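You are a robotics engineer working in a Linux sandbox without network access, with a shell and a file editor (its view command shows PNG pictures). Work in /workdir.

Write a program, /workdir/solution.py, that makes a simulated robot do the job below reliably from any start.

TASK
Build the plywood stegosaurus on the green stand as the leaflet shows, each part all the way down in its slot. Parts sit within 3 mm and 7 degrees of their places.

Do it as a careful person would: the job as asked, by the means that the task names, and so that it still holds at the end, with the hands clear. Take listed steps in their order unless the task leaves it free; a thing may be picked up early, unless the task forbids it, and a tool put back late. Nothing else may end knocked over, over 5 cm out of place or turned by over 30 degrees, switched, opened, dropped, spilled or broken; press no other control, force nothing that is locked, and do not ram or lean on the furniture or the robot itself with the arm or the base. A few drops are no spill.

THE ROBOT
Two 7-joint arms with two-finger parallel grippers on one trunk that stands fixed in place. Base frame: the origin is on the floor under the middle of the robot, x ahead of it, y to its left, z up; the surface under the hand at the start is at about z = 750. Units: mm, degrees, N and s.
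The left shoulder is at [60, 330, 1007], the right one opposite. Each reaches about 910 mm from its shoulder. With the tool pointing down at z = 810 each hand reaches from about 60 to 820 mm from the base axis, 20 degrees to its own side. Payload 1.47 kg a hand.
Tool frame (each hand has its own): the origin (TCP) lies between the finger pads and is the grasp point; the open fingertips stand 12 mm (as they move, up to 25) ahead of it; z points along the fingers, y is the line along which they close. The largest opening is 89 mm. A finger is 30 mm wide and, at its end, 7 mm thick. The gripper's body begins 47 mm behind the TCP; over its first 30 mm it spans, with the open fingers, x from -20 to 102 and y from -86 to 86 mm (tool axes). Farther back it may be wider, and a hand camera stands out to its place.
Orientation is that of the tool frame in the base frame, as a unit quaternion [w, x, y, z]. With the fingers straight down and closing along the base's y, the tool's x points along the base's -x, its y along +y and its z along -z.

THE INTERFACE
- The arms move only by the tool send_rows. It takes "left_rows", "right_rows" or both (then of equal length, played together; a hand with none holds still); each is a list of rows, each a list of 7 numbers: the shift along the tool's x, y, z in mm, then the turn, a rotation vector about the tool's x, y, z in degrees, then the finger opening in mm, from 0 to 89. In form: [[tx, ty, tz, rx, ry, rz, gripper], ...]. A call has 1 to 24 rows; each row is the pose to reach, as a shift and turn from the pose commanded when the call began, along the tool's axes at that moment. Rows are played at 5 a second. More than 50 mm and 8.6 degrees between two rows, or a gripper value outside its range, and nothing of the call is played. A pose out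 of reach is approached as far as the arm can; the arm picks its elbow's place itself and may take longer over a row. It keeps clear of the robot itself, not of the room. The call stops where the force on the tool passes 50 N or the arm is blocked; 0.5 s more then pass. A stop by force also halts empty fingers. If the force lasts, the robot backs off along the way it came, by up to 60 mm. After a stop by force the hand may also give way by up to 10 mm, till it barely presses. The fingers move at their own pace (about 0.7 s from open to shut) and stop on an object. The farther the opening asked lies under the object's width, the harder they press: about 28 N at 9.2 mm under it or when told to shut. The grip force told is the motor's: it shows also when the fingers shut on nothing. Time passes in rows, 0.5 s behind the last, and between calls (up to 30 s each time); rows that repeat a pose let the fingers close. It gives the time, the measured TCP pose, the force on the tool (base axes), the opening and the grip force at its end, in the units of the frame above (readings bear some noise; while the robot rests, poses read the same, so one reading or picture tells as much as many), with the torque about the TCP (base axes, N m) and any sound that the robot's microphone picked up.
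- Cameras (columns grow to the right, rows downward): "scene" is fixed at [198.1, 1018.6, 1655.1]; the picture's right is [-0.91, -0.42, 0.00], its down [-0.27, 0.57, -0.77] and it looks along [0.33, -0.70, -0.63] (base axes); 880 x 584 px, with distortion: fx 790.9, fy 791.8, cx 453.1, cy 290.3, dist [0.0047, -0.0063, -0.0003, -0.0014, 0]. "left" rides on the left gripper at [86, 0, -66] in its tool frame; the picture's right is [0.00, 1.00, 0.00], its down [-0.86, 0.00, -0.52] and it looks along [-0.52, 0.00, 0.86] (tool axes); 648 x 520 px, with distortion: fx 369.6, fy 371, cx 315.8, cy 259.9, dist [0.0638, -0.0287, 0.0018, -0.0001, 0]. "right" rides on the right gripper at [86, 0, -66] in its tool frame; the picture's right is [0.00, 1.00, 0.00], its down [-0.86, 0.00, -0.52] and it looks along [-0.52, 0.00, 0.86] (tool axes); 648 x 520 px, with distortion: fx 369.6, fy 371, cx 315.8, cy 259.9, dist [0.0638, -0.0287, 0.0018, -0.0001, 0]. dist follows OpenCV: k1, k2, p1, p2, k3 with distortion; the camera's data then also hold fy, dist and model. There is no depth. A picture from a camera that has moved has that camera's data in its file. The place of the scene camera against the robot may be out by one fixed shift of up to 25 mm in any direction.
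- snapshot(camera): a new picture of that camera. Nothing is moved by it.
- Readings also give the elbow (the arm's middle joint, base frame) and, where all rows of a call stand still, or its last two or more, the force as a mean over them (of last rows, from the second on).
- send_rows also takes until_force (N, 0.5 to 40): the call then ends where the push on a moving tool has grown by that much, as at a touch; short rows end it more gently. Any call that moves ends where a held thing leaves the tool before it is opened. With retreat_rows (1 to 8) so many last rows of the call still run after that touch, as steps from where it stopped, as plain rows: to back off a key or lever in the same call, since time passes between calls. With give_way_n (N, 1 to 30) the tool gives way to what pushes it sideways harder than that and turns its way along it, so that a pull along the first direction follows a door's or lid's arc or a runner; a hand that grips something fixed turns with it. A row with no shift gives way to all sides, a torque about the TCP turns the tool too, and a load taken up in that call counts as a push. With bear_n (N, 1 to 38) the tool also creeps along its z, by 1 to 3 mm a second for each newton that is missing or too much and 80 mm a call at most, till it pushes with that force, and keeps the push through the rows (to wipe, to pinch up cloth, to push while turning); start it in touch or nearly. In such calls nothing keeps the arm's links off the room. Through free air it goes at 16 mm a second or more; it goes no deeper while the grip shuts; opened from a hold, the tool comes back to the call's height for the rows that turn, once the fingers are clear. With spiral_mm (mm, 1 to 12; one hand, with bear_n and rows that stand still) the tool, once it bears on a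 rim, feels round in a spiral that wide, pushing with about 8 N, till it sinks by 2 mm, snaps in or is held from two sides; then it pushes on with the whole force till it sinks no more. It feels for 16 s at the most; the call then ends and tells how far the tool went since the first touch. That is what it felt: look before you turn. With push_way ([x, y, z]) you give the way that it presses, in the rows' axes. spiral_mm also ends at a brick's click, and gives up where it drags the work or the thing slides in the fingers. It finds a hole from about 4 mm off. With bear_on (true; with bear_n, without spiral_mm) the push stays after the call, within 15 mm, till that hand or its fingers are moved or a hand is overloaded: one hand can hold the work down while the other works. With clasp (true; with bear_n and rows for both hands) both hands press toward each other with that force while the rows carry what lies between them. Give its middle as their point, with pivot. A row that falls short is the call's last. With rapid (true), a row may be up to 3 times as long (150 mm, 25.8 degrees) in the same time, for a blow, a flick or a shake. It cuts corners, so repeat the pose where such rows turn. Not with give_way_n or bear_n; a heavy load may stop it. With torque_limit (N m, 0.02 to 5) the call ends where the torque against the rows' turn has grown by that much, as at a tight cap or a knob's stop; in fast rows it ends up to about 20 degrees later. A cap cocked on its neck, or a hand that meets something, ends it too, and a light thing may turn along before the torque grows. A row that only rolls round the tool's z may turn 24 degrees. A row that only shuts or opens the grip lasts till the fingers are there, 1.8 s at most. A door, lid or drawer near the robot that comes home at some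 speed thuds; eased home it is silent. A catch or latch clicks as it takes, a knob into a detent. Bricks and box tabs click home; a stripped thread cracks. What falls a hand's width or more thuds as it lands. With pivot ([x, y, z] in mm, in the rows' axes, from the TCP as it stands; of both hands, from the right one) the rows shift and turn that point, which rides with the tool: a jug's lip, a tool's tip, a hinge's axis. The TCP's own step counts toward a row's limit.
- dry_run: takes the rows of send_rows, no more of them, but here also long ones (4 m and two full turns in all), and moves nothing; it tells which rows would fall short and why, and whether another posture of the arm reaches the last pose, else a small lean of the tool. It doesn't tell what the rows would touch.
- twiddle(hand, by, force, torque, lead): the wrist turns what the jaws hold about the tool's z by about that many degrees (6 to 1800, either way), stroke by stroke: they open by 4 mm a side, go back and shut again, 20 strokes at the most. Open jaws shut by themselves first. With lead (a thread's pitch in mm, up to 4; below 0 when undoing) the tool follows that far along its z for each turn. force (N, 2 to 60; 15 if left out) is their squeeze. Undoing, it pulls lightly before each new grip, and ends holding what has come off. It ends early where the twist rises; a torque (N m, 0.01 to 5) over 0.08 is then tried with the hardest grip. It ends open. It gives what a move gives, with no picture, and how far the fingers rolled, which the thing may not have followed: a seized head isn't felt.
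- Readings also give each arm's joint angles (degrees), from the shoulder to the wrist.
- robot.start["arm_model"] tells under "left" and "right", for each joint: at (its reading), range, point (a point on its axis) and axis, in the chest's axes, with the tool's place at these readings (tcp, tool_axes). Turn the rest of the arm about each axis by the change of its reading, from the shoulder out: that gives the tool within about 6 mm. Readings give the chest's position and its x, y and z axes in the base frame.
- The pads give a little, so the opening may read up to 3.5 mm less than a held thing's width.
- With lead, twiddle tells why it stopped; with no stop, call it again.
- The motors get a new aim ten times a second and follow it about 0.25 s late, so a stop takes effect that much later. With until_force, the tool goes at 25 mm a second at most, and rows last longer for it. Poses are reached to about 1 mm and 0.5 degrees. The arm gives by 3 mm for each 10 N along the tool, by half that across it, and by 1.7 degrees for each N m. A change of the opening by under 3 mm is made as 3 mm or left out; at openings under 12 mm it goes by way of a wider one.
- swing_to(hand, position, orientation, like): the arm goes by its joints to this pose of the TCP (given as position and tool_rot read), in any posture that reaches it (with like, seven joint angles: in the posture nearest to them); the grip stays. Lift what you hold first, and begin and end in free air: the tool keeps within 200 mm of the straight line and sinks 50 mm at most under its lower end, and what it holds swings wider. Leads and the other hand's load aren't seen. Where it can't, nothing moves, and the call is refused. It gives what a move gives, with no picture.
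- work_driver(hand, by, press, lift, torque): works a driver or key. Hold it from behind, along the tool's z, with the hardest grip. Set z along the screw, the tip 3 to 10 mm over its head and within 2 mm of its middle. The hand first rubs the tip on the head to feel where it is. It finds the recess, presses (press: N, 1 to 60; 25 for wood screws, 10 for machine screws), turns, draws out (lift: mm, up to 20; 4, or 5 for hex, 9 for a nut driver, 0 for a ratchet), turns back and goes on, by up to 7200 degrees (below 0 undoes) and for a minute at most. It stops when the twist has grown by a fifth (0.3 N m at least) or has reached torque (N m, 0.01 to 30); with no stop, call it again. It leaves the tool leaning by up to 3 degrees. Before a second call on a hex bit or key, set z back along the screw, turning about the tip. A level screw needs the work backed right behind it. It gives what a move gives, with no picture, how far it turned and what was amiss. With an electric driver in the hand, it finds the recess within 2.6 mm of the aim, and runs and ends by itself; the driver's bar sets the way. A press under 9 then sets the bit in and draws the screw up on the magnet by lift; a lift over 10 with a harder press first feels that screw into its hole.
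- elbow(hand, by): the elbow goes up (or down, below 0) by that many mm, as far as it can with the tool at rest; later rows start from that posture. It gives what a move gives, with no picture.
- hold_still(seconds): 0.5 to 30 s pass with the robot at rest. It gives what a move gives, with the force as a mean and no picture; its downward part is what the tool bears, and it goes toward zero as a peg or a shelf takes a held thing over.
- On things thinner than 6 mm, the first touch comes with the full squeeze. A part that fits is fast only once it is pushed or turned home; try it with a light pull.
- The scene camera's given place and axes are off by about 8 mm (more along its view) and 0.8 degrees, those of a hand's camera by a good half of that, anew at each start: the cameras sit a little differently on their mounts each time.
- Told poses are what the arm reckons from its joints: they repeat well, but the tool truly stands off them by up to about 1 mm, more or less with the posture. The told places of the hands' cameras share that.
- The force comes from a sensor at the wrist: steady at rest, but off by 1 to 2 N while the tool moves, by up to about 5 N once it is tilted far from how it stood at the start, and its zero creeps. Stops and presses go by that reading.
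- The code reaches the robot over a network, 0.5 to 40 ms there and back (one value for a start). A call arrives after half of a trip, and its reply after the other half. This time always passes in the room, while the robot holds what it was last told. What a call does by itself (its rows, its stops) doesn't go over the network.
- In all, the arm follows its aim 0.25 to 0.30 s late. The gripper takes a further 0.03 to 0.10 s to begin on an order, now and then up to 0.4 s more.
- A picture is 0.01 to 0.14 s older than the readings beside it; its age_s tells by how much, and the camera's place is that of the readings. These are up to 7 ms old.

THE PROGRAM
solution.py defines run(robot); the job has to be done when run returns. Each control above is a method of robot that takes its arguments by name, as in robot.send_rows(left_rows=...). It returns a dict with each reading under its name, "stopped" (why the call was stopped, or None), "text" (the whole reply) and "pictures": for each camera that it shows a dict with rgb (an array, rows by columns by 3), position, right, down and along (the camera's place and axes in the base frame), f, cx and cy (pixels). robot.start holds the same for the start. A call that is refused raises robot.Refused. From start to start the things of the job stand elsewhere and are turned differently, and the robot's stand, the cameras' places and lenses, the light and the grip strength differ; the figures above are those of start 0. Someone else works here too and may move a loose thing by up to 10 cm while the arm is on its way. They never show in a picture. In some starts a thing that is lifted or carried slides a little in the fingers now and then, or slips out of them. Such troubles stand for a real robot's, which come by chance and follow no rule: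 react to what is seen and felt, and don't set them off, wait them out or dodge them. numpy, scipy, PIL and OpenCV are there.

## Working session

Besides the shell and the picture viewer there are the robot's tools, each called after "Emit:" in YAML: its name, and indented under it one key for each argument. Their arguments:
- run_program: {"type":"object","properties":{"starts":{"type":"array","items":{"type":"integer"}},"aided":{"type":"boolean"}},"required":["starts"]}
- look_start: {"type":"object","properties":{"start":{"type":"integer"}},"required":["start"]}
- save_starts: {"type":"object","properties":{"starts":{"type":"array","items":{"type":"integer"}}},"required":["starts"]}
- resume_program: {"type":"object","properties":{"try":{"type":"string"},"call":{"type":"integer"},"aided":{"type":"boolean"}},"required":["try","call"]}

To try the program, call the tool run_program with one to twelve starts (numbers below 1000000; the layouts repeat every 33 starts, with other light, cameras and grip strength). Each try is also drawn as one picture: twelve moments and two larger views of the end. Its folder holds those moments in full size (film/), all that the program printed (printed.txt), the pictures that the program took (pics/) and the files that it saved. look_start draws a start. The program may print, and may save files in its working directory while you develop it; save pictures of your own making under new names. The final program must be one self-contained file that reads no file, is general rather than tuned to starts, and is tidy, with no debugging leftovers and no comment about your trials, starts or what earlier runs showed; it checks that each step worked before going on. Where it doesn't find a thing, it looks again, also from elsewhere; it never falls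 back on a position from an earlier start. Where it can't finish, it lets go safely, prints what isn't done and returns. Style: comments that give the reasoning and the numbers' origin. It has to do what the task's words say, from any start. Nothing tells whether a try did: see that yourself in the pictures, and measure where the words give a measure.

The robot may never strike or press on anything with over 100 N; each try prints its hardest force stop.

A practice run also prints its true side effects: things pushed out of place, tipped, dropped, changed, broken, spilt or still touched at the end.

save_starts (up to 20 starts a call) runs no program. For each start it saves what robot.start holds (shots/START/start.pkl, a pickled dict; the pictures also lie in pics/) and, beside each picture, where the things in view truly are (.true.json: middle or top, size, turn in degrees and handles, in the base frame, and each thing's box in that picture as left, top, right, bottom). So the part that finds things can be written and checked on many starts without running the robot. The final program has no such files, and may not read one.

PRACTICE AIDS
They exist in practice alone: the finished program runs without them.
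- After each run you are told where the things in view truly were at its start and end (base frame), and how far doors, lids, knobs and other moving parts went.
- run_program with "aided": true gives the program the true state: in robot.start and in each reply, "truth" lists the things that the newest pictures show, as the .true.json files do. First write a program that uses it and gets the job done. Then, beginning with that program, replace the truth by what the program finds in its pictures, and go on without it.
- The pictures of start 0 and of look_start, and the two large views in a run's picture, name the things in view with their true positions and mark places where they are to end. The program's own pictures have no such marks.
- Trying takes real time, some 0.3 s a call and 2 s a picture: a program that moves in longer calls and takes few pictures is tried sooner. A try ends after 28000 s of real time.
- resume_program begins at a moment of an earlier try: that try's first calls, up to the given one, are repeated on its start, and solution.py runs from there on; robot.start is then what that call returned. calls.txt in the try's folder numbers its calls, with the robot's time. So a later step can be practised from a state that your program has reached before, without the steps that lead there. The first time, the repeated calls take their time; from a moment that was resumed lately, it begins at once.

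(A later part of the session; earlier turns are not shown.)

```bash
cd /workdir && cat src/45_travel.py src/50_finding.py src/55_bench.py
```

```text
# ----------------------------------------------------------------------------------------------
# Getting about: the robot keeps clear neither of the room nor of its other hand, so ways are checked
# ----------------------------------------------------------------------------------------------

LINK_RADIUS = 58.0
ROOM = 14.0  # kept from everything on the way
ROOM_BETWEEN_HANDS = 25.0
CROSSING = TABLE + 195  # the finished model is 170 high


def box_distance(boxes, points):
    """The least distance of any point to any box; below 0 where one is inside."""
    if not len(points):
        return np.inf
    out = np.maximum(boxes[:, None, 0::2] - points, points - boxes[:, None, 1::2])
    return (np.linalg.norm(np.maximum(out, 0), axis=-1) + np.minimum(out.max(-1), 0)).min()


def box_corners(boxes):
    return boxes[:, list(itertools.product((0, 1), (2, 3), (4, 5)))].reshape(-1, 3)


@functools.cache
def hand_dots(gap):
    return np.vstack([box(*sides, "hand").dots() for sides in hand_boxes(gap)])


def link_points(chain, joints):
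    """Points along the middle of the arm, from the shoulder to the back of the hand."""
    tool, points, _ = chain.forward(joints)
    bends = [points[0], points[3], points[4], carry(tool, (0, 0, -235)), carry(tool, (0, 0, -190))]
    return np.vstack([np.linspace(a, b, n) for a, b, n in zip(bends, bends[1:], (8, 10, 3, 2))])


class Space:
    """What one arm, with what it holds, has to keep clear of at this moment."""

    def __init__(self, arm, things):
        self.arm, self.boxes = arm, hand_boxes(arm.gap)
        self.dots = np.vstack([np.zeros((0, 3))] + [carry(body.pose, body.dots)
                                                    for body in things if body is not arm.held])
        if arm.held:
            inside = carry(arm.held.local, arm.held.corners)
            self.boxes = np.vstack([self.boxes, np.c_[inside.min(0), inside.max(0)].ravel()])
        self.corners = box_corners(self.boxes)

    def opened(self, gap):
        """The same space for an empty hand that is open this far."""
        space = copy.copy(self)
        space.boxes = hand_boxes(gap)
        space.corners = box_corners(space.boxes)
        return space

    def around(self, point):
        """Forget what a hand at this point can't touch, which makes checks faster."""
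        self.dots = self.dots[np.linalg.norm(self.dots - point, axis=1) < 230]
        return self

    def other(self):
        """Points on the other hand and along its arm, as it stands and where it has reserved room."""
        other = self.arm.other
        stations, dots = other.reserved or [(other.pose, other.joints)], hand_dots(round(other.gap))[::9]
        if other.held:
            dots = np.vstack([dots, carry(other.held.local, other.held.dots[::3])])
        return (np.vstack([carry(pose, dots) for pose, _ in stations]),
                np.vstack([link_points(other.chain, joints) for _, joints in stations]))

    def apart(self):
        """The room to keep from the other arm; one that already stands closer may still leave."""
        return min(ROOM_BETWEEN_HANDS, self.to_arms(self.arm.pose, self.arm.joints) - 2)

    def hand_distance(self, pose, points, most=50.0):
        points = carry(inverse(pose), points)
        near = ((points > self.corners.min(0) - most) & (points < self.corners.max(0) + most)).all(1)
        return min(box_distance(self.boxes, points[near]), most)

    def to_things(self, pose, most=30.0):
        """The room between the hand and the table or anything on it, if it is less than most."""
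        return min(self.hand_distance(pose, self.dots, most), carry(pose, self.corners)[:, 2].min() - TABLE)

    def to_arms(self, pose, joints):
        """The room between the two arms, and between this one's links and what is on the table."""
        (dots, other_links), links = self.other, link_points(self.arm.chain, joints)
        lowest = links[:, 2].min() - LINK_RADIUS
        crowd = np.vstack([self.dots[self.dots[:, 2] > lowest - 50], dots])
        return min(lowest - TABLE, cdist(links, crowd).min() - LINK_RADIUS,
                   cdist(links, other_links).min() - 2 * LINK_RADIUS, self.hand_distance(pose, dots),
                   self.hand_distance(pose, other_links, 50 + LINK_RADIUS) - LINK_RADIUS)

    def fits(self, pose, joints, room=ROOM):
        return joints is not None and self.to_things(pose) > room and self.to_arms(pose, joints) > self.apart

    def follow(self, start, joints, goal, room=ROOM):
        """The joint angles at the end of a straight move, or None if it can't be made."""
        for pose in between(start, goal, 20, 8):
            joints = None if joints is None else self.arm.chain.solve(pose, joints)
            if not self.fits(pose, joints, room):
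                return None
        return joints

    def sweep(self, first, last):
        """Whether a swing by the joints is clear; it is given more room than a straight move."""
        count = int(np.abs(last - first).max() / 3) + 2
        return all(self.fits(self.arm.chain.forward(joints)[0], joints, ROOM + 10)
                   for joints in np.linspace(first, last, count))


def raised(arm, pose, height, least_pull=0.0):
    """The pose that much higher, drawn toward the shoulder as far as needed to be in reach."""
    inward = unit((arm.chain.shoulder - pose[:3, 3]) * (1, 1, 0))
    for pull in least_pull + np.linspace(0, height, 6):
        high = shift(*(inward * pull + (0, 0, height))) @ pose
        if arm.chain.solve(high) is not None:
            break
    return high


def ways_up(space, pose, joints, room):
    """Poses a straight move away that are above all things, even shifted ones, with their joints."""
    needed = max(CROSSING - carry(pose, space.corners)[:, 2].min(), 0)
    for extra, pull in ((0, 0), (50, 0), (40, 90), (120, 0), (120, 160), (200, 80)):
        high = raised(space.arm, pose, needed + extra, pull)
        there = space.follow(pose, joints, high, room)
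        if there is not None:
            yield high, there


def pairs(firsts, seconds):
    """All pairs from two slow generators, those of their early items first."""
    known = [], []
    for first, second in itertools.zip_longest(firsts, seconds):
        if first:
            known[0].append(first)
            yield from ((first, other) for other in known[1])
        if second:
            known[1].append(second)
            yield from ((other, second) for other in known[0])


def plan_way(arm, goal, things):
    """A clear way to the goal, as a function that goes there, or None.

    All but short ways lead up, across and down. An empty hand crosses by a swing, which also sets
    the elbow right again; a part is carried straight where the joints allow it.
    """
    space, (apart, askew) = Space(arm, things), distance(arm.pose, goal)
    if apart < 1.5 and askew < 0.5:
        return lambda: True
    leaving, coming = (min(ROOM, space.to_things(pose) - 1.5) for pose in (arm.pose, goal))
    if apart < 130 and askew < 25:
        if space.follow(arm.pose, arm.joints, goal, min(leaving, coming)) is not None:
            return lambda: arm.move(goal)
    for (up, first), (down, last) in pairs(ways_up(space, arm.pose, arm.joints, leaving),
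                                           ways_up(space, goal, arm.chain.solve(goal), coming)):
        if arm.held and space.follow(down, space.follow(up, first, down), goal, coming) is not None:
            return lambda: arm.move(up, down, goal)
        if space.sweep(first, last):
            return lambda: arm.move(up) and arm.swing(down, last) and arm.move(goal)
    return None


def resting_pose(arm):
    """Out of the other arm's way: high, in front of the shoulder."""
    return shift(arm.chain.shoulder[0] + 290, 1.15 * arm.chain.shoulder[1], TABLE + 290) @ turn(z=180) @ DOWN


def travel(arm, goals, things):
    """Take the hand to the first goal that there is a way to; whether it got there.

    goals is a function, as the choice changes once an arm has gone to rest to make room.
    An arm that has reserved room is at work and stays.
    """
    for resting in (None, arm.other, arm, arm.other):
        if resting:
            way = None if resting.reserved else plan_way(resting, resting_pose(resting), things)
            if not (way and way()):
                continue
        for goal in itertools.islice(goals(), 5):
            way = plan_way(arm, goal, things)
            if way:
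                return way()
    return False


# ----------------------------------------------------------------------------------------------
# Finding the stand and the racks: footprints on a colour map of the table, then an edge fit
# ----------------------------------------------------------------------------------------------

CELL = 3.0  # mm a cell of the map
MAP_X, MAP_Y = np.arange(220, 960, CELL), np.arange(-600, 760, CELL)  # all that the arms can reach
VIEW_LEEWAY = (0.7, 0.7, 0.7, 0.1, 0.1, 0.1)  # the tool stands off its told pose by up to 1 mm
MOUNT_LEEWAY = (5, 5, 8, 0.6, 0.6, 0.6)


def on_table(mm, degrees):
    """The leeway of something that stands on the table."""
    return mm, mm, 0, 0, 0, degrees


def table_tones(view, points):
    """The colours at these points (rows, columns, 3) against the table's grey, and which are seen."""
    camera = view.enter()
    pixels = view.project(points)
    seen = view.shows(pixels) & ((points - camera[:3, 3]) @ camera[:3, 2] > 50)
    seen[seen] = cast(camera[:3, 3], unit(points[seen] - camera[:3, 3]), view.hands)[1] < 0
    tones = sample(cv2.blur(view.tones(), (3, 3)), np.clip(pixels, -9, 999))
    # The bare table is the palest hue of which there is much, whatever cast the camera has.
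    pale = tones[seen & (np.abs(tones[..., 1:]).max(-1) < 0.8)]
    grey = np.median(pale, 0) if len(pale) else np.zeros(3)
    return tones - grey, seen


def colour_maps(views):
    """How green, how dark brown and how bare each cell of the table looks, over all views."""
    points = np.dstack([*np.meshgrid(MAP_X, MAP_Y), np.full((len(MAP_Y), len(MAP_X)), TABLE + 10)])
    sums, count = np.zeros((3, *points.shape[:2]), np.float32), np.zeros(points.shape[:2], np.float32)
    for view in views:
        tones, seen = table_tones(view, points)
        green = tones[..., 2] > 0.6
        wooden = (tones[..., 1] > 0.5) & ~green
        rack = wooden & (tones[..., 2] < 0.05)  # plywood and the floor are yellower
        sums += np.array([green, rack, ~green & ~wooden & (tones[..., 0] > -0.9)]) * seen
        count += seen
    return dict(zip(("green", "rack", "table"), sums / np.maximum(count, 1)))


def footprint_matches(body, maps, things, count=4):
    """The poses at which the body's base is filled with its colour and has bare table all round."""
    base = body.slabs[0]
    colour = maps[list(PAINTS)[base.face]].copy()
    for other in things:
        if other.parent is None and other is not body:
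            cells = (carry(other.pose, other.corners)[:, :2] - (MAP_X[0], MAP_Y[0])) / CELL
            cv2.fillPoly(colour, [cv2.convexHull(np.rint(cells).astype(np.int32))], 0)
    half = int(np.abs(base.outline).max() * 1.42 / CELL) + 6
    best, turned = np.full(colour.shape, -9.0), np.zeros(colour.shape)
    for angle in range(0, 180, 5):
        outline = base.outline @ turn(z=angle)[:2, :2].T / CELL + half
        inside = cv2.fillPoly(np.zeros((2 * half + 1,) * 2, np.float32), [np.rint(outline).astype(int)], 1)
        rim = cv2.dilate(inside, np.ones((9, 9))) - inside
        score = (cv2.filter2D(colour - 0.5 * maps["table"], -1, inside / inside.sum())
                 + cv2.filter2D(0.5 * maps["table"] - colour, -1, rim / rim.sum()))
        turned[score > best], best = angle, np.maximum(best, score)
    poses = []
    for _ in range(count):
        row, column = np.unravel_index(best.argmax(), best.shape)
        poses.append(shift(MAP_X[column], MAP_Y[row], TABLE) @ turn(z=turned[row, column]))
        cv2.circle(best, (int(column), int(row)), 15, -9.0, -1)
    return poses


def locate(body, load, views, maps, things):
    """Place the stand or a rack, with the parts on it as its load. True if it was found."""
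    before, results = body.local, []
    # The cameras' mounts may not be fitted yet, so each view may be off by itself.
    free = {body: on_table(10, 5), **{view.tool: (3, 3, 3, 0.3, 0.3, 0.3) for view in views}}
    # What stands on a rack smears its footprint, so the fit also starts a little to either side.
    for pose, aside, angle in itertools.product(footprint_matches(body, maps, things), (0, 14, -14), (0, 180)):
        body.local = pose @ shift(y=aside) @ turn(z=angle)
        fit = Fit(views, [body] + load, things, free, (14, 9, 5, 3), spacing=6)
        found, total = fit.count(tolerance=1.8)
        results.append((found / (total + 60), body.local))  # a corner alone proves nothing
        fit.undo()
        if angle and max(share for share, _ in results) > 0.68:
            break
    share, pose = max(results, key=lambda result: result[0])
    body.local = pose if share > 0.6 else before
    return share > 0.6


def locate_leaflet(holder, views, things):
    """The leaflet, behind the holder, to keep clear of; taken as wider if its sides don't show."""
    board, results = Body("leaflet", leaflet_slabs()), []
    for aside, behind, angle in itertools.product(range(-120, 121, 40), (50, 85), (-8, 8)):
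        board.local = holder.pose @ shift(aside, behind) @ turn(z=angle)
        fit = Fit(views, [board], things, {board: on_table(30, 10)}, (25, 15, 8, 4), spacing=12)
        results.append((fit.matched(tolerance=2.5), board.local))
    share, pose = max(results, key=lambda result: result[0])
    return Body("leaflet", leaflet_slabs(0 if share > 0.65 else 60), local=pose)


# ----------------------------------------------------------------------------------------------
# The bench: what is known to be where, and looking at it
# ----------------------------------------------------------------------------------------------

# Views of the whole table from 430 mm away: hand, spot looked at, bearing and elevation.
SURVEYS = [[("left", 620, 380, 180, 88), ("right", 620, -230, 180, 88),
            ("left", 640, 120, 170, 70), ("right", 680, -30, 195, 62)],
           [("left", 480, 420, 180, 75), ("right", 480, -300, 180, 75),
            ("left", 450, 120, 150, 80), ("right", 450, -20, 210, 80),
            ("left", 700, 480, 200, 65), ("right", 700, -330, 160, 65)]]
WELL_MATCHED = 0.55  # things in their place match by 0.7 to 0.95, a wrong pose by under 0.4


class Bench:
    """Both arms and everything on the table."""

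    def __init__(self, robot):
        self.arms = {side: Arm(robot, side) for side in ("left", "right")}
        self.arms["left"].other, self.arms["right"].other = self.arms["right"], self.arms["left"]
        self.stand = Body("stand", stand_slabs())
        self.racks = {name: Body(name, slabs) for name, (slabs, _) in RACKS.items()}
        self.parts = [Body(kind, part_slabs(kind), self.racks[name], shift(*place))
                      for name, (_, layout) in RACKS.items() for kind, *place in layout]
        self.parts.append(Body("skull", part_slabs("skull")))  # it isn't always in its groove
        self.found = []  # the stand, the racks and loose parts, once their place is known
        self.leaflet = None

    def family(self, root):
        """A thing with all that it carries."""
        return [root] + [part for part in self.parts if root in part.lineage()[1:]]

    @property
    def things(self):
        return ([body for root in self.found for body in self.family(root)]
                + [arm.held for arm in self.arms.values() if arm.held])

    @property
    def obstacles(self):
        return self.things + ([self.leaflet] if self.leaflet else [])

    def holder(self, part):
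        return next((arm for arm in self.arms.values() if arm.held is part), None)

    def nearest_arms(self, point):
        return sorted(self.arms.values(), key=lambda arm: np.linalg.norm(arm.chain.shoulder - point))

    def lose(self, part):
        """The part is no longer known to be anywhere; its pose tells where to begin to look."""
        part.put(part.pose)
        self.found = [root for root in self.found if root is not part]

    def go(self, arm, goal):
        if not travel(arm, lambda: [goal], self.obstacles):
            raise Failed(f"the {arm.side} hand didn't get through")

    def views_from_above(self, spots):
        views = []
        for side, x, y, bearing, elevation in spots:
            arm = self.arms[side]
            if travel(arm, lambda: [arm.aimed((x, y, TABLE), 430, bearing, elevation)], self.obstacles):
                views.append(arm.look())
        return views

    def survey(self, wanted):
        """Find the stand or racks from high up; what is missed is looked for from elsewhere."""
        views = []
        for spots in SURVEYS:
            views += self.views_from_above(spots)
            maps = colour_maps(views)
            for root in list(wanted):
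                if locate(root, self.family(root)[1:], views, maps, self.things):
                    wanted.remove(root)
                    self.found += [root] * (root not in self.found)
            if not wanted:
                return views
        raise Failed(f"the {wanted[0].name} can't be found")

    def viewpoints(self, arm, points, choices):
        """Clear tool poses for these choices (see Arm.aimed); first those that show most points."""
        space, target, poor = Space(arm, self.obstacles), points.mean(0), []
        screens = [body for body in self.things if body is not arm.held]
        screens.append(arm.other.shape(Body("tool", local=arm.other.pose)))
        for choice in choices:
            pose = arm.aimed(target, *choice)
            joints = arm.chain.solve(pose)
            if (joints is not None and space.to_things(pose) > ROOM + 12
                    and space.to_arms(pose, joints) > ROOM_BETWEEN_HANDS + 12):
                eye = (pose @ arm.mount.local)[:3, 3]
                far = cast(eye, unit(points - eye), screens)[0]
                shown = np.mean(far > np.linalg.norm(points - eye, axis=1) - 8)
                if shown > 0.7:
                    yield pose
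                else:
                    poor.append((shown, pose))
        yield from (pose for _, pose in sorted(poor, key=lambda view: -view[0]))

    def look_at(self, arm, points, choices):
        """A picture from the first viewpoint that can be got to, or None."""
        there = travel(arm, lambda: self.viewpoints(arm, points, choices), self.obstacles)
        return arm.look() if there else None

    def check(self, root, view, slack=6):
        """Follow a thing that may have shifted a little. If it isn't there, it is sought: False."""
        fit = Fit([view] if view else [], self.family(root), self.things,
                  {root: on_table(slack, slack / 3)}, (2 * slack, slack, 4, 2), spacing=5)
        if fit.matched(tolerance=1.8) > WELL_MATCHED:
            return True
        fit.undo()
        self.survey([root])
        return False

    def calibrate(self, views):
        """Fit the cameras' mounts, which sit off their told places, along with the things seen."""
        free = {root: on_table(10, 3) for root in self.found}
        free.update({view.tool: VIEW_LEEWAY for view in views})
        free.update({arm.mount: MOUNT_LEEWAY for arm in self.arms.values()})
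        return Fit(views, self.things, [], free, (12, 7, 4, 2), spacing=6)

    def calibration_views(self):
        """The bare stand from all round: only turning the hand shows where its camera sits."""
        views, spots = [], carry(self.stand.pose, [(x, 0, 20) for x in (-LEGS_AT, 0, LEGS_AT)])
        for side, sign in (("left", 1), ("right", -1)):
            for away, bearing, elevation, roll in ((230, 0, 60, 180), (250, 90, 35, 180), (230, 150, 50, 180),
                                                   (250, -80, 65, 180), (330, 120, 85, 0)):
                choices = [(away, sign * (bearing + off), elevation + up, roll)
                           for up in (0, 10) for off in (0, 20, -20, 40, -40)]
                views.append(self.look_at(self.arms[side], spots, choices))
            self.go(self.arms[side], resting_pose(self.arms[side]))
        return [view for view in views if view]
```

```bash
cd /workdir && cat src/58_search.py src/60_stand.py src/65_grasping.py
```

```text
# ----------------------------------------------------------------------------------------------
# Searching for a loose part, which may lie any way: poses are tried against the colour of its faces
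# where nothing known explains that colour, and the best are handed to the edge fit
# ----------------------------------------------------------------------------------------------

LOOSE = (4, 4, 4, 6, 6, 6)


class Evidence:
    """For every second pixel of a view: 1 for unexplained paint, -1 for another colour, else 0."""

    def __init__(self, view, paint, scene):
        self.view, self.camera = view, view.enter()
        tones = cv2.blur(view.tones(), (3, 3))[::2, ::2]
        pixels = 2 * np.indices(tones.shape[:2])[::-1].reshape(2, -1).T
        far, owner, known, _ = cast(self.camera[:3, 3], view.rays(pixels), scene + view.hands)
        self.far, owner, known = (array.reshape(tones.shape[:2]) for array in (far, owner, known))
        bare = (owner < 0) & (np.abs(tones[..., 1:]).max(-1) < 0.8)
        hue = (tones - (np.median(tones[bare], 0) if bare.any() else 0)) @ (0, 1, 1j)
        # Shade changes a hue's strength by up to a quarter; the racks' hue is 15 degrees off the wood's.
        hue /= LOG_PAINTS[paint] @ TONES @ (0, 1, 1j)
        alike = (np.abs(np.angle(hue, deg=True)) < 7.5) & (np.abs(hue) > 0.72) & (np.abs(hue) < 1.5)
        explained = np.isin(known, (paint, PAINT["label"], PAINT["paper"], PAINT["hand"]))
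        # The floor is wooden too, but what shows of it runs out of the picture.
        valid = view.valid[::2, ::2]
        patches = ndimage.label(alike & ~ndimage.binary_dilation(explained) | ~valid)[0]
        fresh = ndimage.binary_opening(~np.isin(patches, (0, *np.unique(patches[~valid]))), np.ones((2, 2)))
        self.score = (fresh - 1.0 * ~alike) * valid

    def at(self, points):
        """The score where these points would show; 0 if they would be hidden."""
        seen = carry(inverse(self.camera), points)
        column, row = np.moveaxis(np.clip(self.view.pixels(seen) + 1, 0, self.view.size - 1).astype(int) // 2, -1, 0)
        return self.score[row, column] * (np.linalg.norm(seen, axis=-1) < self.far[row, column] + 6)


def hot_spots(evidence, centre, reach, step):
    """Up to three clouds of points that at least two views take for the part, the largest first."""
    grid = np.moveaxis(np.mgrid[centre[0] - reach:centre[0] + reach:step, centre[1] - reach:centre[1] + reach:step,
                                TABLE + 4:TABLE + 170:step], 0, -1)
    votes = sum(each.at(grid) for each in evidence)
    weight = np.where(votes > 1.5, votes, 0)
    clouds, count = ndimage.label(ndimage.binary_dilation(weight > 0, np.ones((3, 3, 3))))
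    sizes = ndimage.sum(weight ** 2, clouds, range(1, count + 1))
    return [grid[(clouds == number + 1) & (weight > 0)] for number in np.argsort(-sizes)[:3]]


def likely_poses(part, evidence, cloud):
    """Poses in which the part's face covers the most evidence, by repeated trial and selection."""
    slab, random = part.slabs[0], np.random.default_rng(0)
    face = slab.lifted(slab.grid(np.sqrt(len(slab.grid(2)) * 4 / 70)), [0])
    middle, size = face.mean(0), np.ptp(face, axis=0).max()

    def merit(turns, places):
        points = np.einsum("hij,nj->hni", turns.as_matrix(), face - middle) + places[:, None]
        normals, total = turns.apply((0, 1, 0)), 0
        for each in evidence:
            facing = (normals * unit(each.camera[:3, 3] - places)).sum(1)
            near_side = points + (slab.high * np.sign(facing)[:, None] * normals)[:, None]
            total = total + np.abs(facing) * each.at(near_side).mean(1)
        return total - 0.1 * np.maximum(TABLE - points[..., 2].min(1), 0)

    # A third of the first tries lie about flat, a third stand about upright, a third are anyhow.
    angles = random.uniform(-180, 180, (6000, 3))
    angles[:2000, 1] = random.choice((-90, 90), 2000) + random.normal(0, 10, 2000)
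    angles[2000:4000, :2] = random.normal(0, 10, (2000, 2))
    turns = Rotation.from_euler("yxz", angles, degrees=True)
    places = (cloud[random.integers(len(cloud), size=len(angles))] + cloud.mean(0)) / 2
    best = np.argsort(-merit(turns, places))[:120]
    turns, places = turns[best], places[best]
    for spread in np.geomspace(7, 1, 14):
        parents = np.repeat(np.arange(len(places)), 16)
        noise = random.normal(0, spread, (len(parents), 6)) * (np.arange(len(parents)) % 16 > 0)[:, None]
        turns = turns[parents] * Rotation.from_rotvec(noise[:, :3] * (2, 120 / size, 120 / size), degrees=True)
        places = places[parents] + 0.6 * noise[:, 3:]
        merits = merit(turns, places).reshape(-1, 16)
        best = (16 * np.arange(len(merits)) + merits.argmax(1))[np.argsort(-merits.max(1))]
        turns, places = turns[best], places[best]
    poses = []
    for axes, place in zip(turns.as_matrix(), places):
        pose = from_axes(place, axes.T) @ shift(*-middle)
        if all(np.hypot(*distance(ways_round(part, pose, other)[0], pose)) > 12 for other in poses):
            poses.append(pose)
    return poses[:8]


def seek(bench, part, views, spot):
    """Find the part near a spot in these views. True if it is found, and then it counts as loose."""
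    before = part.pose
    bench.lose(part)
    evidence = [Evidence(view, part.slabs[0].face, bench.obstacles) for view in views]
    best = (0, before)
    for cloud in hot_spots(evidence, spot, 230, 5):
        for pose in likely_poses(part, evidence, cloud):
            part.local = pose
            fit = Fit(views, [part], bench.things, {part: LOOSE}, (9, 5, 3, 2), spacing=3)
            best = max(best, (fit.matched(), part.local), key=lambda result: result[0])
        if best[0] > WELL_MATCHED:
            break
    part.local = best[1] if best[0] > 0.45 else before
    bench.found += [part] * int(best[0] > 0.45)
    return best[0] > 0.45


def views_round(bench, spot):
    """Pictures of a spot from three sides and from above, with the things in them brought up to date."""
    views, points = [], spot + np.array([(0, 0, 0), (30, 0, 0), (-30, 0, 0), (0, 30, 0), (0, -30, 0)])
    for bearing, elevation in ((180, 80), (80, 55), (-20, 62), (-110, 55)):
        choices = [(away, bearing + off, elevation + up, roll) for away in (300, 360) for up in (0, 10)
                   for off in (0, 25, -25) for roll in (180, 0)]
        looks = (bench.look_at(arm, points, choices) for arm in bench.nearest_arms(spot))
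        views += itertools.islice(filter(None, looks), 1)
    free = {**{root: on_table(2, 0.7) for root in bench.found if root not in bench.parts},
            **{view.tool: VIEW_LEEWAY for view in views}}
    Fit(views, bench.things, [], free, (8, 4, 2), spacing=6)
    return views


def search(bench, part):
    """Look for a loose part round where it was last known to be, then all over the table."""
    bench.lose(part)

    def spots():
        yield np.r_[part.middle[:2], TABLE + 25]
        views = [view for spots in SURVEYS for view in bench.views_from_above(spots)]
        evidence = [Evidence(view, part.slabs[0].face, bench.obstacles) for view in views]
        yield from (cloud.mean(0) for cloud in hot_spots(evidence, (MAP_X.mean(), MAP_Y.mean()), 680, 8))

    for spot in spots():
        views = views_round(bench, spot)
        if seek(bench, part, views, spot):
            break
    else:
        raise Failed(f"the {part.name} can't be found")

    # What fell may have knocked a neighbour over.
    neighbours = [other for other in bench.parts if other.parent in bench.racks.values()
                  and np.linalg.norm(other.middle - part.middle) < 150]
    if neighbours:
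        fit = Fit(views, neighbours, bench.things, {other: IN_RACK for other in neighbours})
        for other in [other for other in neighbours if fit.count(other)[1] > 40 and fit.matched(other) < 0.35]:
            seek(bench, other, views, spot)


def recheck(bench, part, view):
    """Follow a loose part by the little that the hand's own view may differ from the earlier ones."""
    fit = Fit([view], [part], bench.things, {part: (1, 1, 1, 1, 1, 1)}, (8, 4, 2), spacing=3)
    if fit.matched(tolerance=1.8) < 0.3:
        fit.undo()
        raise Failed(f"the {part.name} is no longer where it was")


# ----------------------------------------------------------------------------------------------
# Bringing the stand into reach. Each rack is in reach of one arm only, so the stand has to be where
# both can work on it: crosswise in front of the robot. At 110 mm it is too wide to grip; it is pushed.
# ----------------------------------------------------------------------------------------------

WORK_X, WORK_Y, WORK_HEADING = 440.0, 30.0, -90.0
NEAREST_X = 300.0  # the table's edge is at 280 at the most
RUN_UP = 12.0


def stand_pushes():
    """Each push as the hand's pose in the stand's frame and the stand's motion per mm.

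    The open fingers touch at two points 96 mm apart, so the stand keeps square with the hand.
    That holds for straight pushes, and for turns about a point 170 mm from its middle.
    """
    hand = shift(z=4 + finger_lead(WIDE_OPEN)) @ DOWN
    for half in (0, 180):
        side, end = turn(z=half + 90), turn(z=half)
        for slant in (0, 20, -20):
            yield side @ shift(x=-70) @ hand, np.r_[(side @ turn(z=slant))[:2, 0], 0]
        yield end @ shift(x=-143) @ hand, np.r_[end[:2, 0], 0]
        for way in (1, -1):
            yield side @ shift(-70, -52 * way) @ hand, np.r_[side[:2, 0], way * np.degrees(1 / 170)]


def pushed(motion, length):
    """Where the stand gets to, in its own frame, after that many mm."""
    angle = motion[2] * length
    chord = length * np.sinc(angle / 360)
    return turn(z=angle / 2) @ shift(*(motion[:2] * chord)) @ turn(z=angle / 2)


def stand_room(pose, dots):
    """The distance from the stand's rim (a box with corners of radius 30) to the nearest dot."""
    out = np.maximum(np.abs(carry(inverse(pose), dots)[:, :2]) - (105, 25), 0)
    return np.linalg.norm(out, axis=1).min() - 30


def work_place(dots):
    """The free place nearest to the best one, with room round it for head and tail too."""
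    def demerit(offset):
        pose = shift(WORK_X + offset[0], WORK_Y + offset[1], TABLE) @ turn(z=WORK_HEADING)
        room = min(stand_room(pose @ shift(x), dots) for x in (-100, 0, 40))
        return np.hypot(*offset) + 10 * max(40 - room, 0), pose
    return min(map(demerit, itertools.product(range(-60, 61, 20), range(-60, 101, 20))),
               key=lambda result: result[0])[1]


def plan_push(bench, stand, goal, others):
    """The first push of a short series that takes the stand to the goal: the arm and its poses.

    A best-first search; a push is checked only when its turn comes, as checking is the slow part.
    """
    dots = np.vstack([carry(body.pose, body.dots) for body in others])
    dots = dots[dots[:, 2] < TABLE + 60]
    spaces = [Space(arm, others).opened(WIDE_OPEN) for arm in bench.arms.values()]
    rim, ends = bench.stand.slabs[0].corners(), [(-135, 0, 0), (135, 0, 0)]
    pushes = list(itertools.product(stand_pushes(), (12, 25, 50, 90, 140, 200)))

    def remaining(pose):
        return (np.linalg.norm(pose[:2, 3] - goal[:2, 3])
                + 2.5 * abs(wrap(heading(pose) - heading(goal))))

    def carry_out(pose, hand, motion, length):
        way = [pose @ pushed(motion, mm) for mm in np.linspace(0, length, length // 25 + 2)]
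        least = min(stand_room(pose, dots) - 2, 10)
        if any(stand_room(at, dots) < least or carry(at, rim)[:, 0].min() < NEAREST_X for at in way):
            return None
        nearer = sorted(spaces, key=lambda space: np.linalg.norm(space.arm.chain.shoulder - (pose @ hand)[:3, 3]))
        for space, half in itertools.product(nearer, (0, 180)):
            poses = [at @ turn(z=half) for at in [pose @ hand @ shift(x=RUN_UP)] + [at @ hand for at in way]]
            joints = None
            for at in [shift(z=60) @ poses[0]] + poses:
                joints = space.arm.chain.solve(at, joints) if space.to_things(at) > 3.5 else None
                if joints is None:
                    break
            else:
                return space.arm, poses
        return None

    queue, seen, order = [(0, 0, 0, stand, None, None)], set(), itertools.count(1)
    while queue and len(seen) < 600:
        _, _, spent, pose, push, first = heapq.heappop(queue)
        after = pose @ pushed(push[0][1], push[1]) if push else pose
        cell = (*np.rint(after[:2, 3] / 15), round(heading(after) / 5))
        step = cell not in seen and (push is None or carry_out(pose, *push[0], push[1]))
        if not step:
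            continue
        seen.add(cell)
        first = first or (push and step)
        if push and remaining(after) < 18:
            return first
        for (hand, motion), length in pushes:
            cost = spent + 45 + remaining(after @ pushed(motion, length))
            heapq.heappush(queue, (cost, next(order), spent + 45, after, ((hand, motion), length), first))
    return None


def sight_stand(bench, arms, slack):
    """Look where the stand is now, with the first of these arms that gets a view of it."""
    rim = carry(bench.stand.pose, [(x, y, 20) for x, y in bench.stand.slabs[0].outline])
    choices = [(away, bearing, elevation, 180) for away, elevation in ((330, 70), (400, 80))
               for bearing in (0, 60, -60, 120, -120)]
    views = (bench.look_at(arm, rim, choices) for arm in arms)
    return bench.check(bench.stand, next(filter(None, views), None), slack)


def bring_stand(bench):
    """Push, look and plan anew, till the stand is within 22 mm and 6 degrees of the work place."""
    stand = bench.stand
    for _ in range(20):
        others = [body for body in bench.obstacles if stand not in body.lineage()]
        goal = work_place(np.vstack([carry(body.pose, body.dots) for body in others]))
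        apart, askew = distance(stand.pose, goal)
        if apart < 22 and askew < 6:
            return
        push = plan_push(bench, stand.pose, goal, others)
        if push is None:
            break
        arm, poses = push
        bench.go(arm.other, resting_pose(arm.other))
        bench.go(arm, shift(z=60) @ poses[0])
        # The hand rises as it pushes: pads that bear down on the stand's side wedge it to the table.
        if arm.move(poses[0], until_force=8):
            rises = np.linspace(0, 8, len(poses) - 1)
            arm.move(*(shift(z=rise) @ pose for rise, pose in zip(rises, poses[1:])), until_force=30)
            reached = arm.pose @ inverse(poses[1]) @ stand.pose
            stand.put(shift(*reached[:2, 3], TABLE) @ turn(z=heading(reached)))
            arm.move(arm.pose @ inverse(poses[1]) @ poses[0])
        arm.move(shift(z=60) @ arm.pose)
        sight_stand(bench, (arm, arm.other), slack=10)
    raise Failed("the stand can't be brought into reach of both hands")


# ----------------------------------------------------------------------------------------------
# Choosing grips. A part goes into the model held by its faces, from above. One that can't be taken
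# like that, as it lies flat, is taken by its rim and handed to the other hand.
# ----------------------------------------------------------------------------------------------

UP = np.array([0.0, 0.0, 1.0])
# The fingers open by this much more than a part's width: to come down round it, and to let go.
WAY_IN, WAY_OUT = 15.0, 9.0
PAD = np.mgrid[-14:15:2, 0:1, -29:0:2].reshape(3, -1).T  # the end of a pad, 4 mm^2 a point
STEEP = 0.45  # the hand has to point downward by at least this sine
TILTS = (0, 10, -10, 20, -20, 30, -30, 40, -40)


class Grip:
    """A way to hold a part: the fingertips' pose in its frame, its width between them, and a rating."""

    def __init__(self, tips, width, flaws=0.0):
        self.tips, self.width, self.flaws = tips, width, flaws
        self.tool = tips @ shift(z=-finger_lead(width))

    def both_ways(self):
        """With the camera on the one side or on the other."""
        return [Grip(self.tips @ turn(z=half), self.width, self.flaws) for half in (180, 0)]


def thickness(part):
    return np.ptp(part.corners[:, 1])


def pad_area(part, tips):
    return 4 * part.slabs[0].covers(carry(tips, PAD)[:, [0, 2]]).sum()


def top_grips(part, tilt):
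    """Grips on the faces from above, with the hand tilted so far in the part's plane; best first.

    What counts is the area under the pads, and that they are near the middle. The spots beside the
    middle are for ribs and rings, whose tops end up only 3 to 7 mm above the backbone's.
    """
    outline, grips = part.slabs[0].outline, []
    top = outline[np.abs(outline[:, 0]) < 40, 1].max()
    for x, depth in itertools.product((0, 10, -10, 20.5, -20.5, 23, -23, 26, -26), range(8, 33, 2)):
        tips = shift(x, 0, top - depth) @ turn(y=tilt) @ DOWN
        area = pad_area(part, tips)
        if area > 90:
            grips.append((min(area, 550) - 8 * abs(x) - 2 * depth, Grip(tips, thickness(part))))
    return [grip for _, grip in sorted(grips, key=lambda rated: -rated[0])]


def face_grips(part):
    """Grips on the faces from all round, for a part that leans on something."""
    rim = part.slabs[0].lifted(part.slabs[0].rim(2), [0])
    for angle in range(0, 360, 15):
        frame = turn(y=angle) @ DOWN
        across, _, along = carry(inverse(frame), rim).T
        for x, depth in itertools.product(np.arange(across.min(), across.max(), 8), (18, 12)):
            tips = frame @ shift(x, 0, along[np.abs(across - x) < 15].min(initial=999) + depth)
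            if pad_area(part, tips) > 110:
                yield Grip(tips, thickness(part))


def pinch(rim):
    """What closing pads meet of these rim points (fingertips' frame): from and to along y, and askew.

    None if it would squirt out: where the two touches aren't opposite within 12 degrees, or where
    the rim runs on outward past a pad's edge.
    """
    inside, beside = (rim[(np.abs(rim[:, 0]) < 15 + more) & (rim[:, 2] < more - 0.5)] for more in (0, 2))
    if not len(inside):
        return None
    low, high = inside[:, 1].min(), inside[:, 1].max()
    first, second = inside[inside[:, 1] < low + 0.4, 0], inside[inside[:, 1] > high - 0.4, 0]
    skew = max(first.min() - second.max(), second.min() - first.max())
    steady = skew < 0.2 * (high - low) and np.ptp(beside[:, 1]) < high - low + 1.2
    return (low, high, max(skew, -4) / (high - low)) if steady and 12 < high - low < WIDE_OPEN - WAY_IN else None


def rim_grips(part):
    """Grips across the rim from the part's upper face, the fingertips level with its lower one."""
    rim = part.slabs[0].lifted(part.slabs[0].rim(1), [0])
    facing = turn(x=90 * np.sign(part.pose[2, 1]))
    for tilt, angle in itertools.product((0, 15, -15, 30, -30), range(0, 180, 15)):
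        frame = facing @ turn(z=angle)
        across = carry(inverse(frame), rim)[:, 0]
        depth = thickness(part) / 2 - 0.3 - 15 * abs(np.sin(np.radians(tilt)))
        for x in np.arange(max(across.min(), -110) - 12, min(across.max(), 110) + 12, 3):
            tips = frame @ shift(x, 0, depth) @ turn(y=tilt)
            span = pinch(carry(inverse(tips), rim))
            if span:
                low, high, askew = span
                yield Grip(tips @ shift(y=(low + high) / 2), high - low, 2 + abs(tilt) / 5 + 10 * askew)


def way_out(tool):
    """The steepest way along which open fingers slide off what lies between them."""
    return unit(UP - tool[2, 1] * tool[:3, 1])


def leaned(arm, part, lean):
    """The part's pose if it leans by so many degrees toward the arm, about its foot."""
    toward = np.sign(carry(inverse(part.pose), arm.chain.shoulder)[1])
    return part.pose @ turn(x=-toward * lean)


def coming_in(arm, part, grip, lean):
    """Where the open hand comes down: leaning, but with the part midway between its pads."""
    taken, pad = leaned(arm, part, lean) @ grip.tips, (0, 0, -10)
    return shift(*(carry(part.pose @ grip.tips, pad) - carry(taken, pad))) @ taken @ inverse(grip.tips) @ grip.tool


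def gets_at(space, tool, width, room):
    """Whether the open hand has this much room all the way down to this pose."""
    if tool[2, 2] > -STEEP:
        return False
    space, way = space.opened(width + WAY_IN), way_out(tool)
    return all(space.to_things(shift(*(way * back)) @ tool, 5) > room for back in (0, 12, 30, 55))


def reaches(arm, *poses):
    """Whether the arm can go straight through these poses."""
    joints = arm.chain.solve(poses[0])
    for a, b in zip(poses, poses[1:]):
        for pose in between(a, b, 100, 25):
            joints = None if joints is None else arm.chain.solve(pose, joints)
    return joints is not None


def rise_over(part, grip):
    """How far the fingers have to go out to be 12 mm clear of the part."""
    tips = carry(part.pose @ grip.tips, [(-15, 0, 0), (15, 0, 0)])
    way = way_out(part.pose @ grip.tool)
    return (carry(part.pose, part.corners) @ way).max() - (tips @ way).min() + 12


def can_lift(arm, tool, rise):
    lifted = shift(*((rise + 4) * way_out(tool))) @ tool
    return reaches(arm, tool, lifted, raised(arm, lifted, 120))


def can_lower(arm, tool):
    return reaches(arm, tool, shift(z=120) @ tool)


def ways_round(part, pose, seat):
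    """All but the backbone and the skull fit either way round; the lesser turn comes first."""
    return sorted((seat, seat @ turn(z=180)) if part.name in HALF_OUTLINES else (seat,),
                  key=lambda put: distance(pose, put)[1])


def seat_space(bench, arm, part, seat):
    """The space for the hand as it lets go of the part in its seat."""
    others = [body for body in bench.obstacles if body is not part]
    return Space(arm, others).around(seat[:3, 3]).opened(thickness(part) + WAY_OUT)


def seat_grips(bench, arm, part, seat):
    """For each tilt, lists of the grips with which this arm could set the part in, with their room.

    There is a list for each way round of the part and of the hand. They are worked out on demand.
    """
    space = seat_space(bench, arm, part, seat)

    @functools.cache
    def lists(tilt):
        grips, found = [grip.both_ways() for grip in top_grips(part, tilt)], []
        for put, side in itertools.product(ways_round(part, part.pose, seat), (0, 1)):
            rooms = [(both[side], space.to_things(put @ both[side].tool, 5)) for both in grips]
            rooms = [(grip, room) for grip, room in rooms if room > 1]
            if rooms and can_lower(arm, put @ rooms[0][0].tool):
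                found.append(rooms)
        return found
    return lists


def direct_grip(bench, arm, part, seat):
    """A grip that suits both where the part is and its seat, with the lean that it takes; or None.

    The upright hand reaches 715 mm. Farther off it tilts in the part's plane, which the part
    doesn't notice, and only if that won't do does it make the part lean.
    """
    here, lists = Space(arm, bench.obstacles).around(part.middle), seat_grips(bench, arm, part, seat)
    far = np.hypot(*(part.middle - arm.chain.shoulder)[:2]) > 660
    slants = sorted(itertools.product(range(0, 11 if far else 1, 2), TILTS), key=lambda s: 12 * s[0] + abs(s[1]))
    for least, (lean, tilt) in itertools.product((2.5, 1.0), slants):
        if (part.pose @ turn(y=tilt))[2, 2] < STEEP:
            continue
        for rooms in lists(tilt):
            tools = ((grip, coming_in(arm, part, grip, lean)) for grip, room in rooms if room > least)
            clear = ((grip, tool) for grip, tool in tools if gets_at(here, tool, grip.width, least))
            for grip, tool in itertools.islice(clear, 1):
                if can_lift(arm, tool, rise_over(part, grip)):
                    return grip, lean
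    return None


class Takers:
    """The grips with which an arm could take a part out of the other hand and set it in."""

    def __init__(self, bench, arm, part, seat):
        lists = seat_grips(bench, arm, part, seat)
        rated = [(rank + abs(tilt) / 2, grip) for tilt in (0, 20, -20, 40, -40) for rooms in lists(tilt)
                 for rank, (grip, room) in enumerate(rooms) if room > 2 and pad_area(part, grip.tips) > 90]
        self.grips = [grip for _, grip in sorted(rated, key=lambda each: each[0])]
        self.backs = np.array([inverse(grip.tool) for grip in self.grips]).reshape(-1, 4, 4)
        self.boxes = hand_boxes(thickness(part) + WAY_IN)

    def beside(self, tool, width):
        """Those that leave 3 mm to a hand that holds the part at this pose, and to it as it opens."""
        dots = np.vstack([hand_dots(round(gap)) for gap in (width, width + WAY_OUT)])
        fingers, hand = (carry(tool, dots[dots[:, 2] > back]) for back in (5, -150))
        # A quick sieve first: are the holding fingertips in the way of the taking ones?
        seen = np.abs(self.backs[:, :3, :3] @ fingers[::3].T + self.backs[:, :3, 3:] + [[0], [0], [50]])
        free = ~(seen < [[18], [self.boxes[4, 3] + 3], [self.boxes[4, 5] + 53]]).all(1).any(1)
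        across = self.backs[:, 2, :3] @ tool[:3, 2] < 0.5
        for number in np.flatnonzero(free & across)[:30]:
            if box_distance(self.boxes, carry(self.backs[number], hand)) > 3:
                yield self.grips[number]


def first_grip(bench, arm, part, seat):
    """Any grip that gets the part up, if possible one that leaves room for the other hand; or None."""
    others = [body for body in bench.obstacles if body is not part]
    here, beside = (Space(arm, things).around(part.middle) for things in (bench.obstacles, others))
    takers, fallback = Takers(bench, arm.other, part, seat), None
    middle = part.slabs[0].lifted(part.slabs[0].grid(3), [0]).mean(0)
    grips = sorted(itertools.chain(face_grips(part), rim_grips(part)),
                   key=lambda grip: np.linalg.norm(grip.tips[:3, 3] - middle) + 8 * grip.flaws)
    for room, grip in ((room, grip) for room in (2.5, 1.0) for both in grips for grip in both.both_ways()):
        # The fingertips may come down to what the part lies on, so the room is measured higher up.
        tool = part.pose @ grip.tool
        high = shift(*(way_out(tool) * (room + 0.5))) @ tool
        if gets_at(here, high, grip.width, room) and beside.opened(grip.width + 1).to_things(high, 5) > 0.7:
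            useful = next(takers.beside(grip.tool, grip.width), None)
            if (useful or not fallback) and can_lift(arm, tool, rise_over(part, grip)):
                if useful:
                    return grip, 0
                fallback = grip, 0
    return fallback
```

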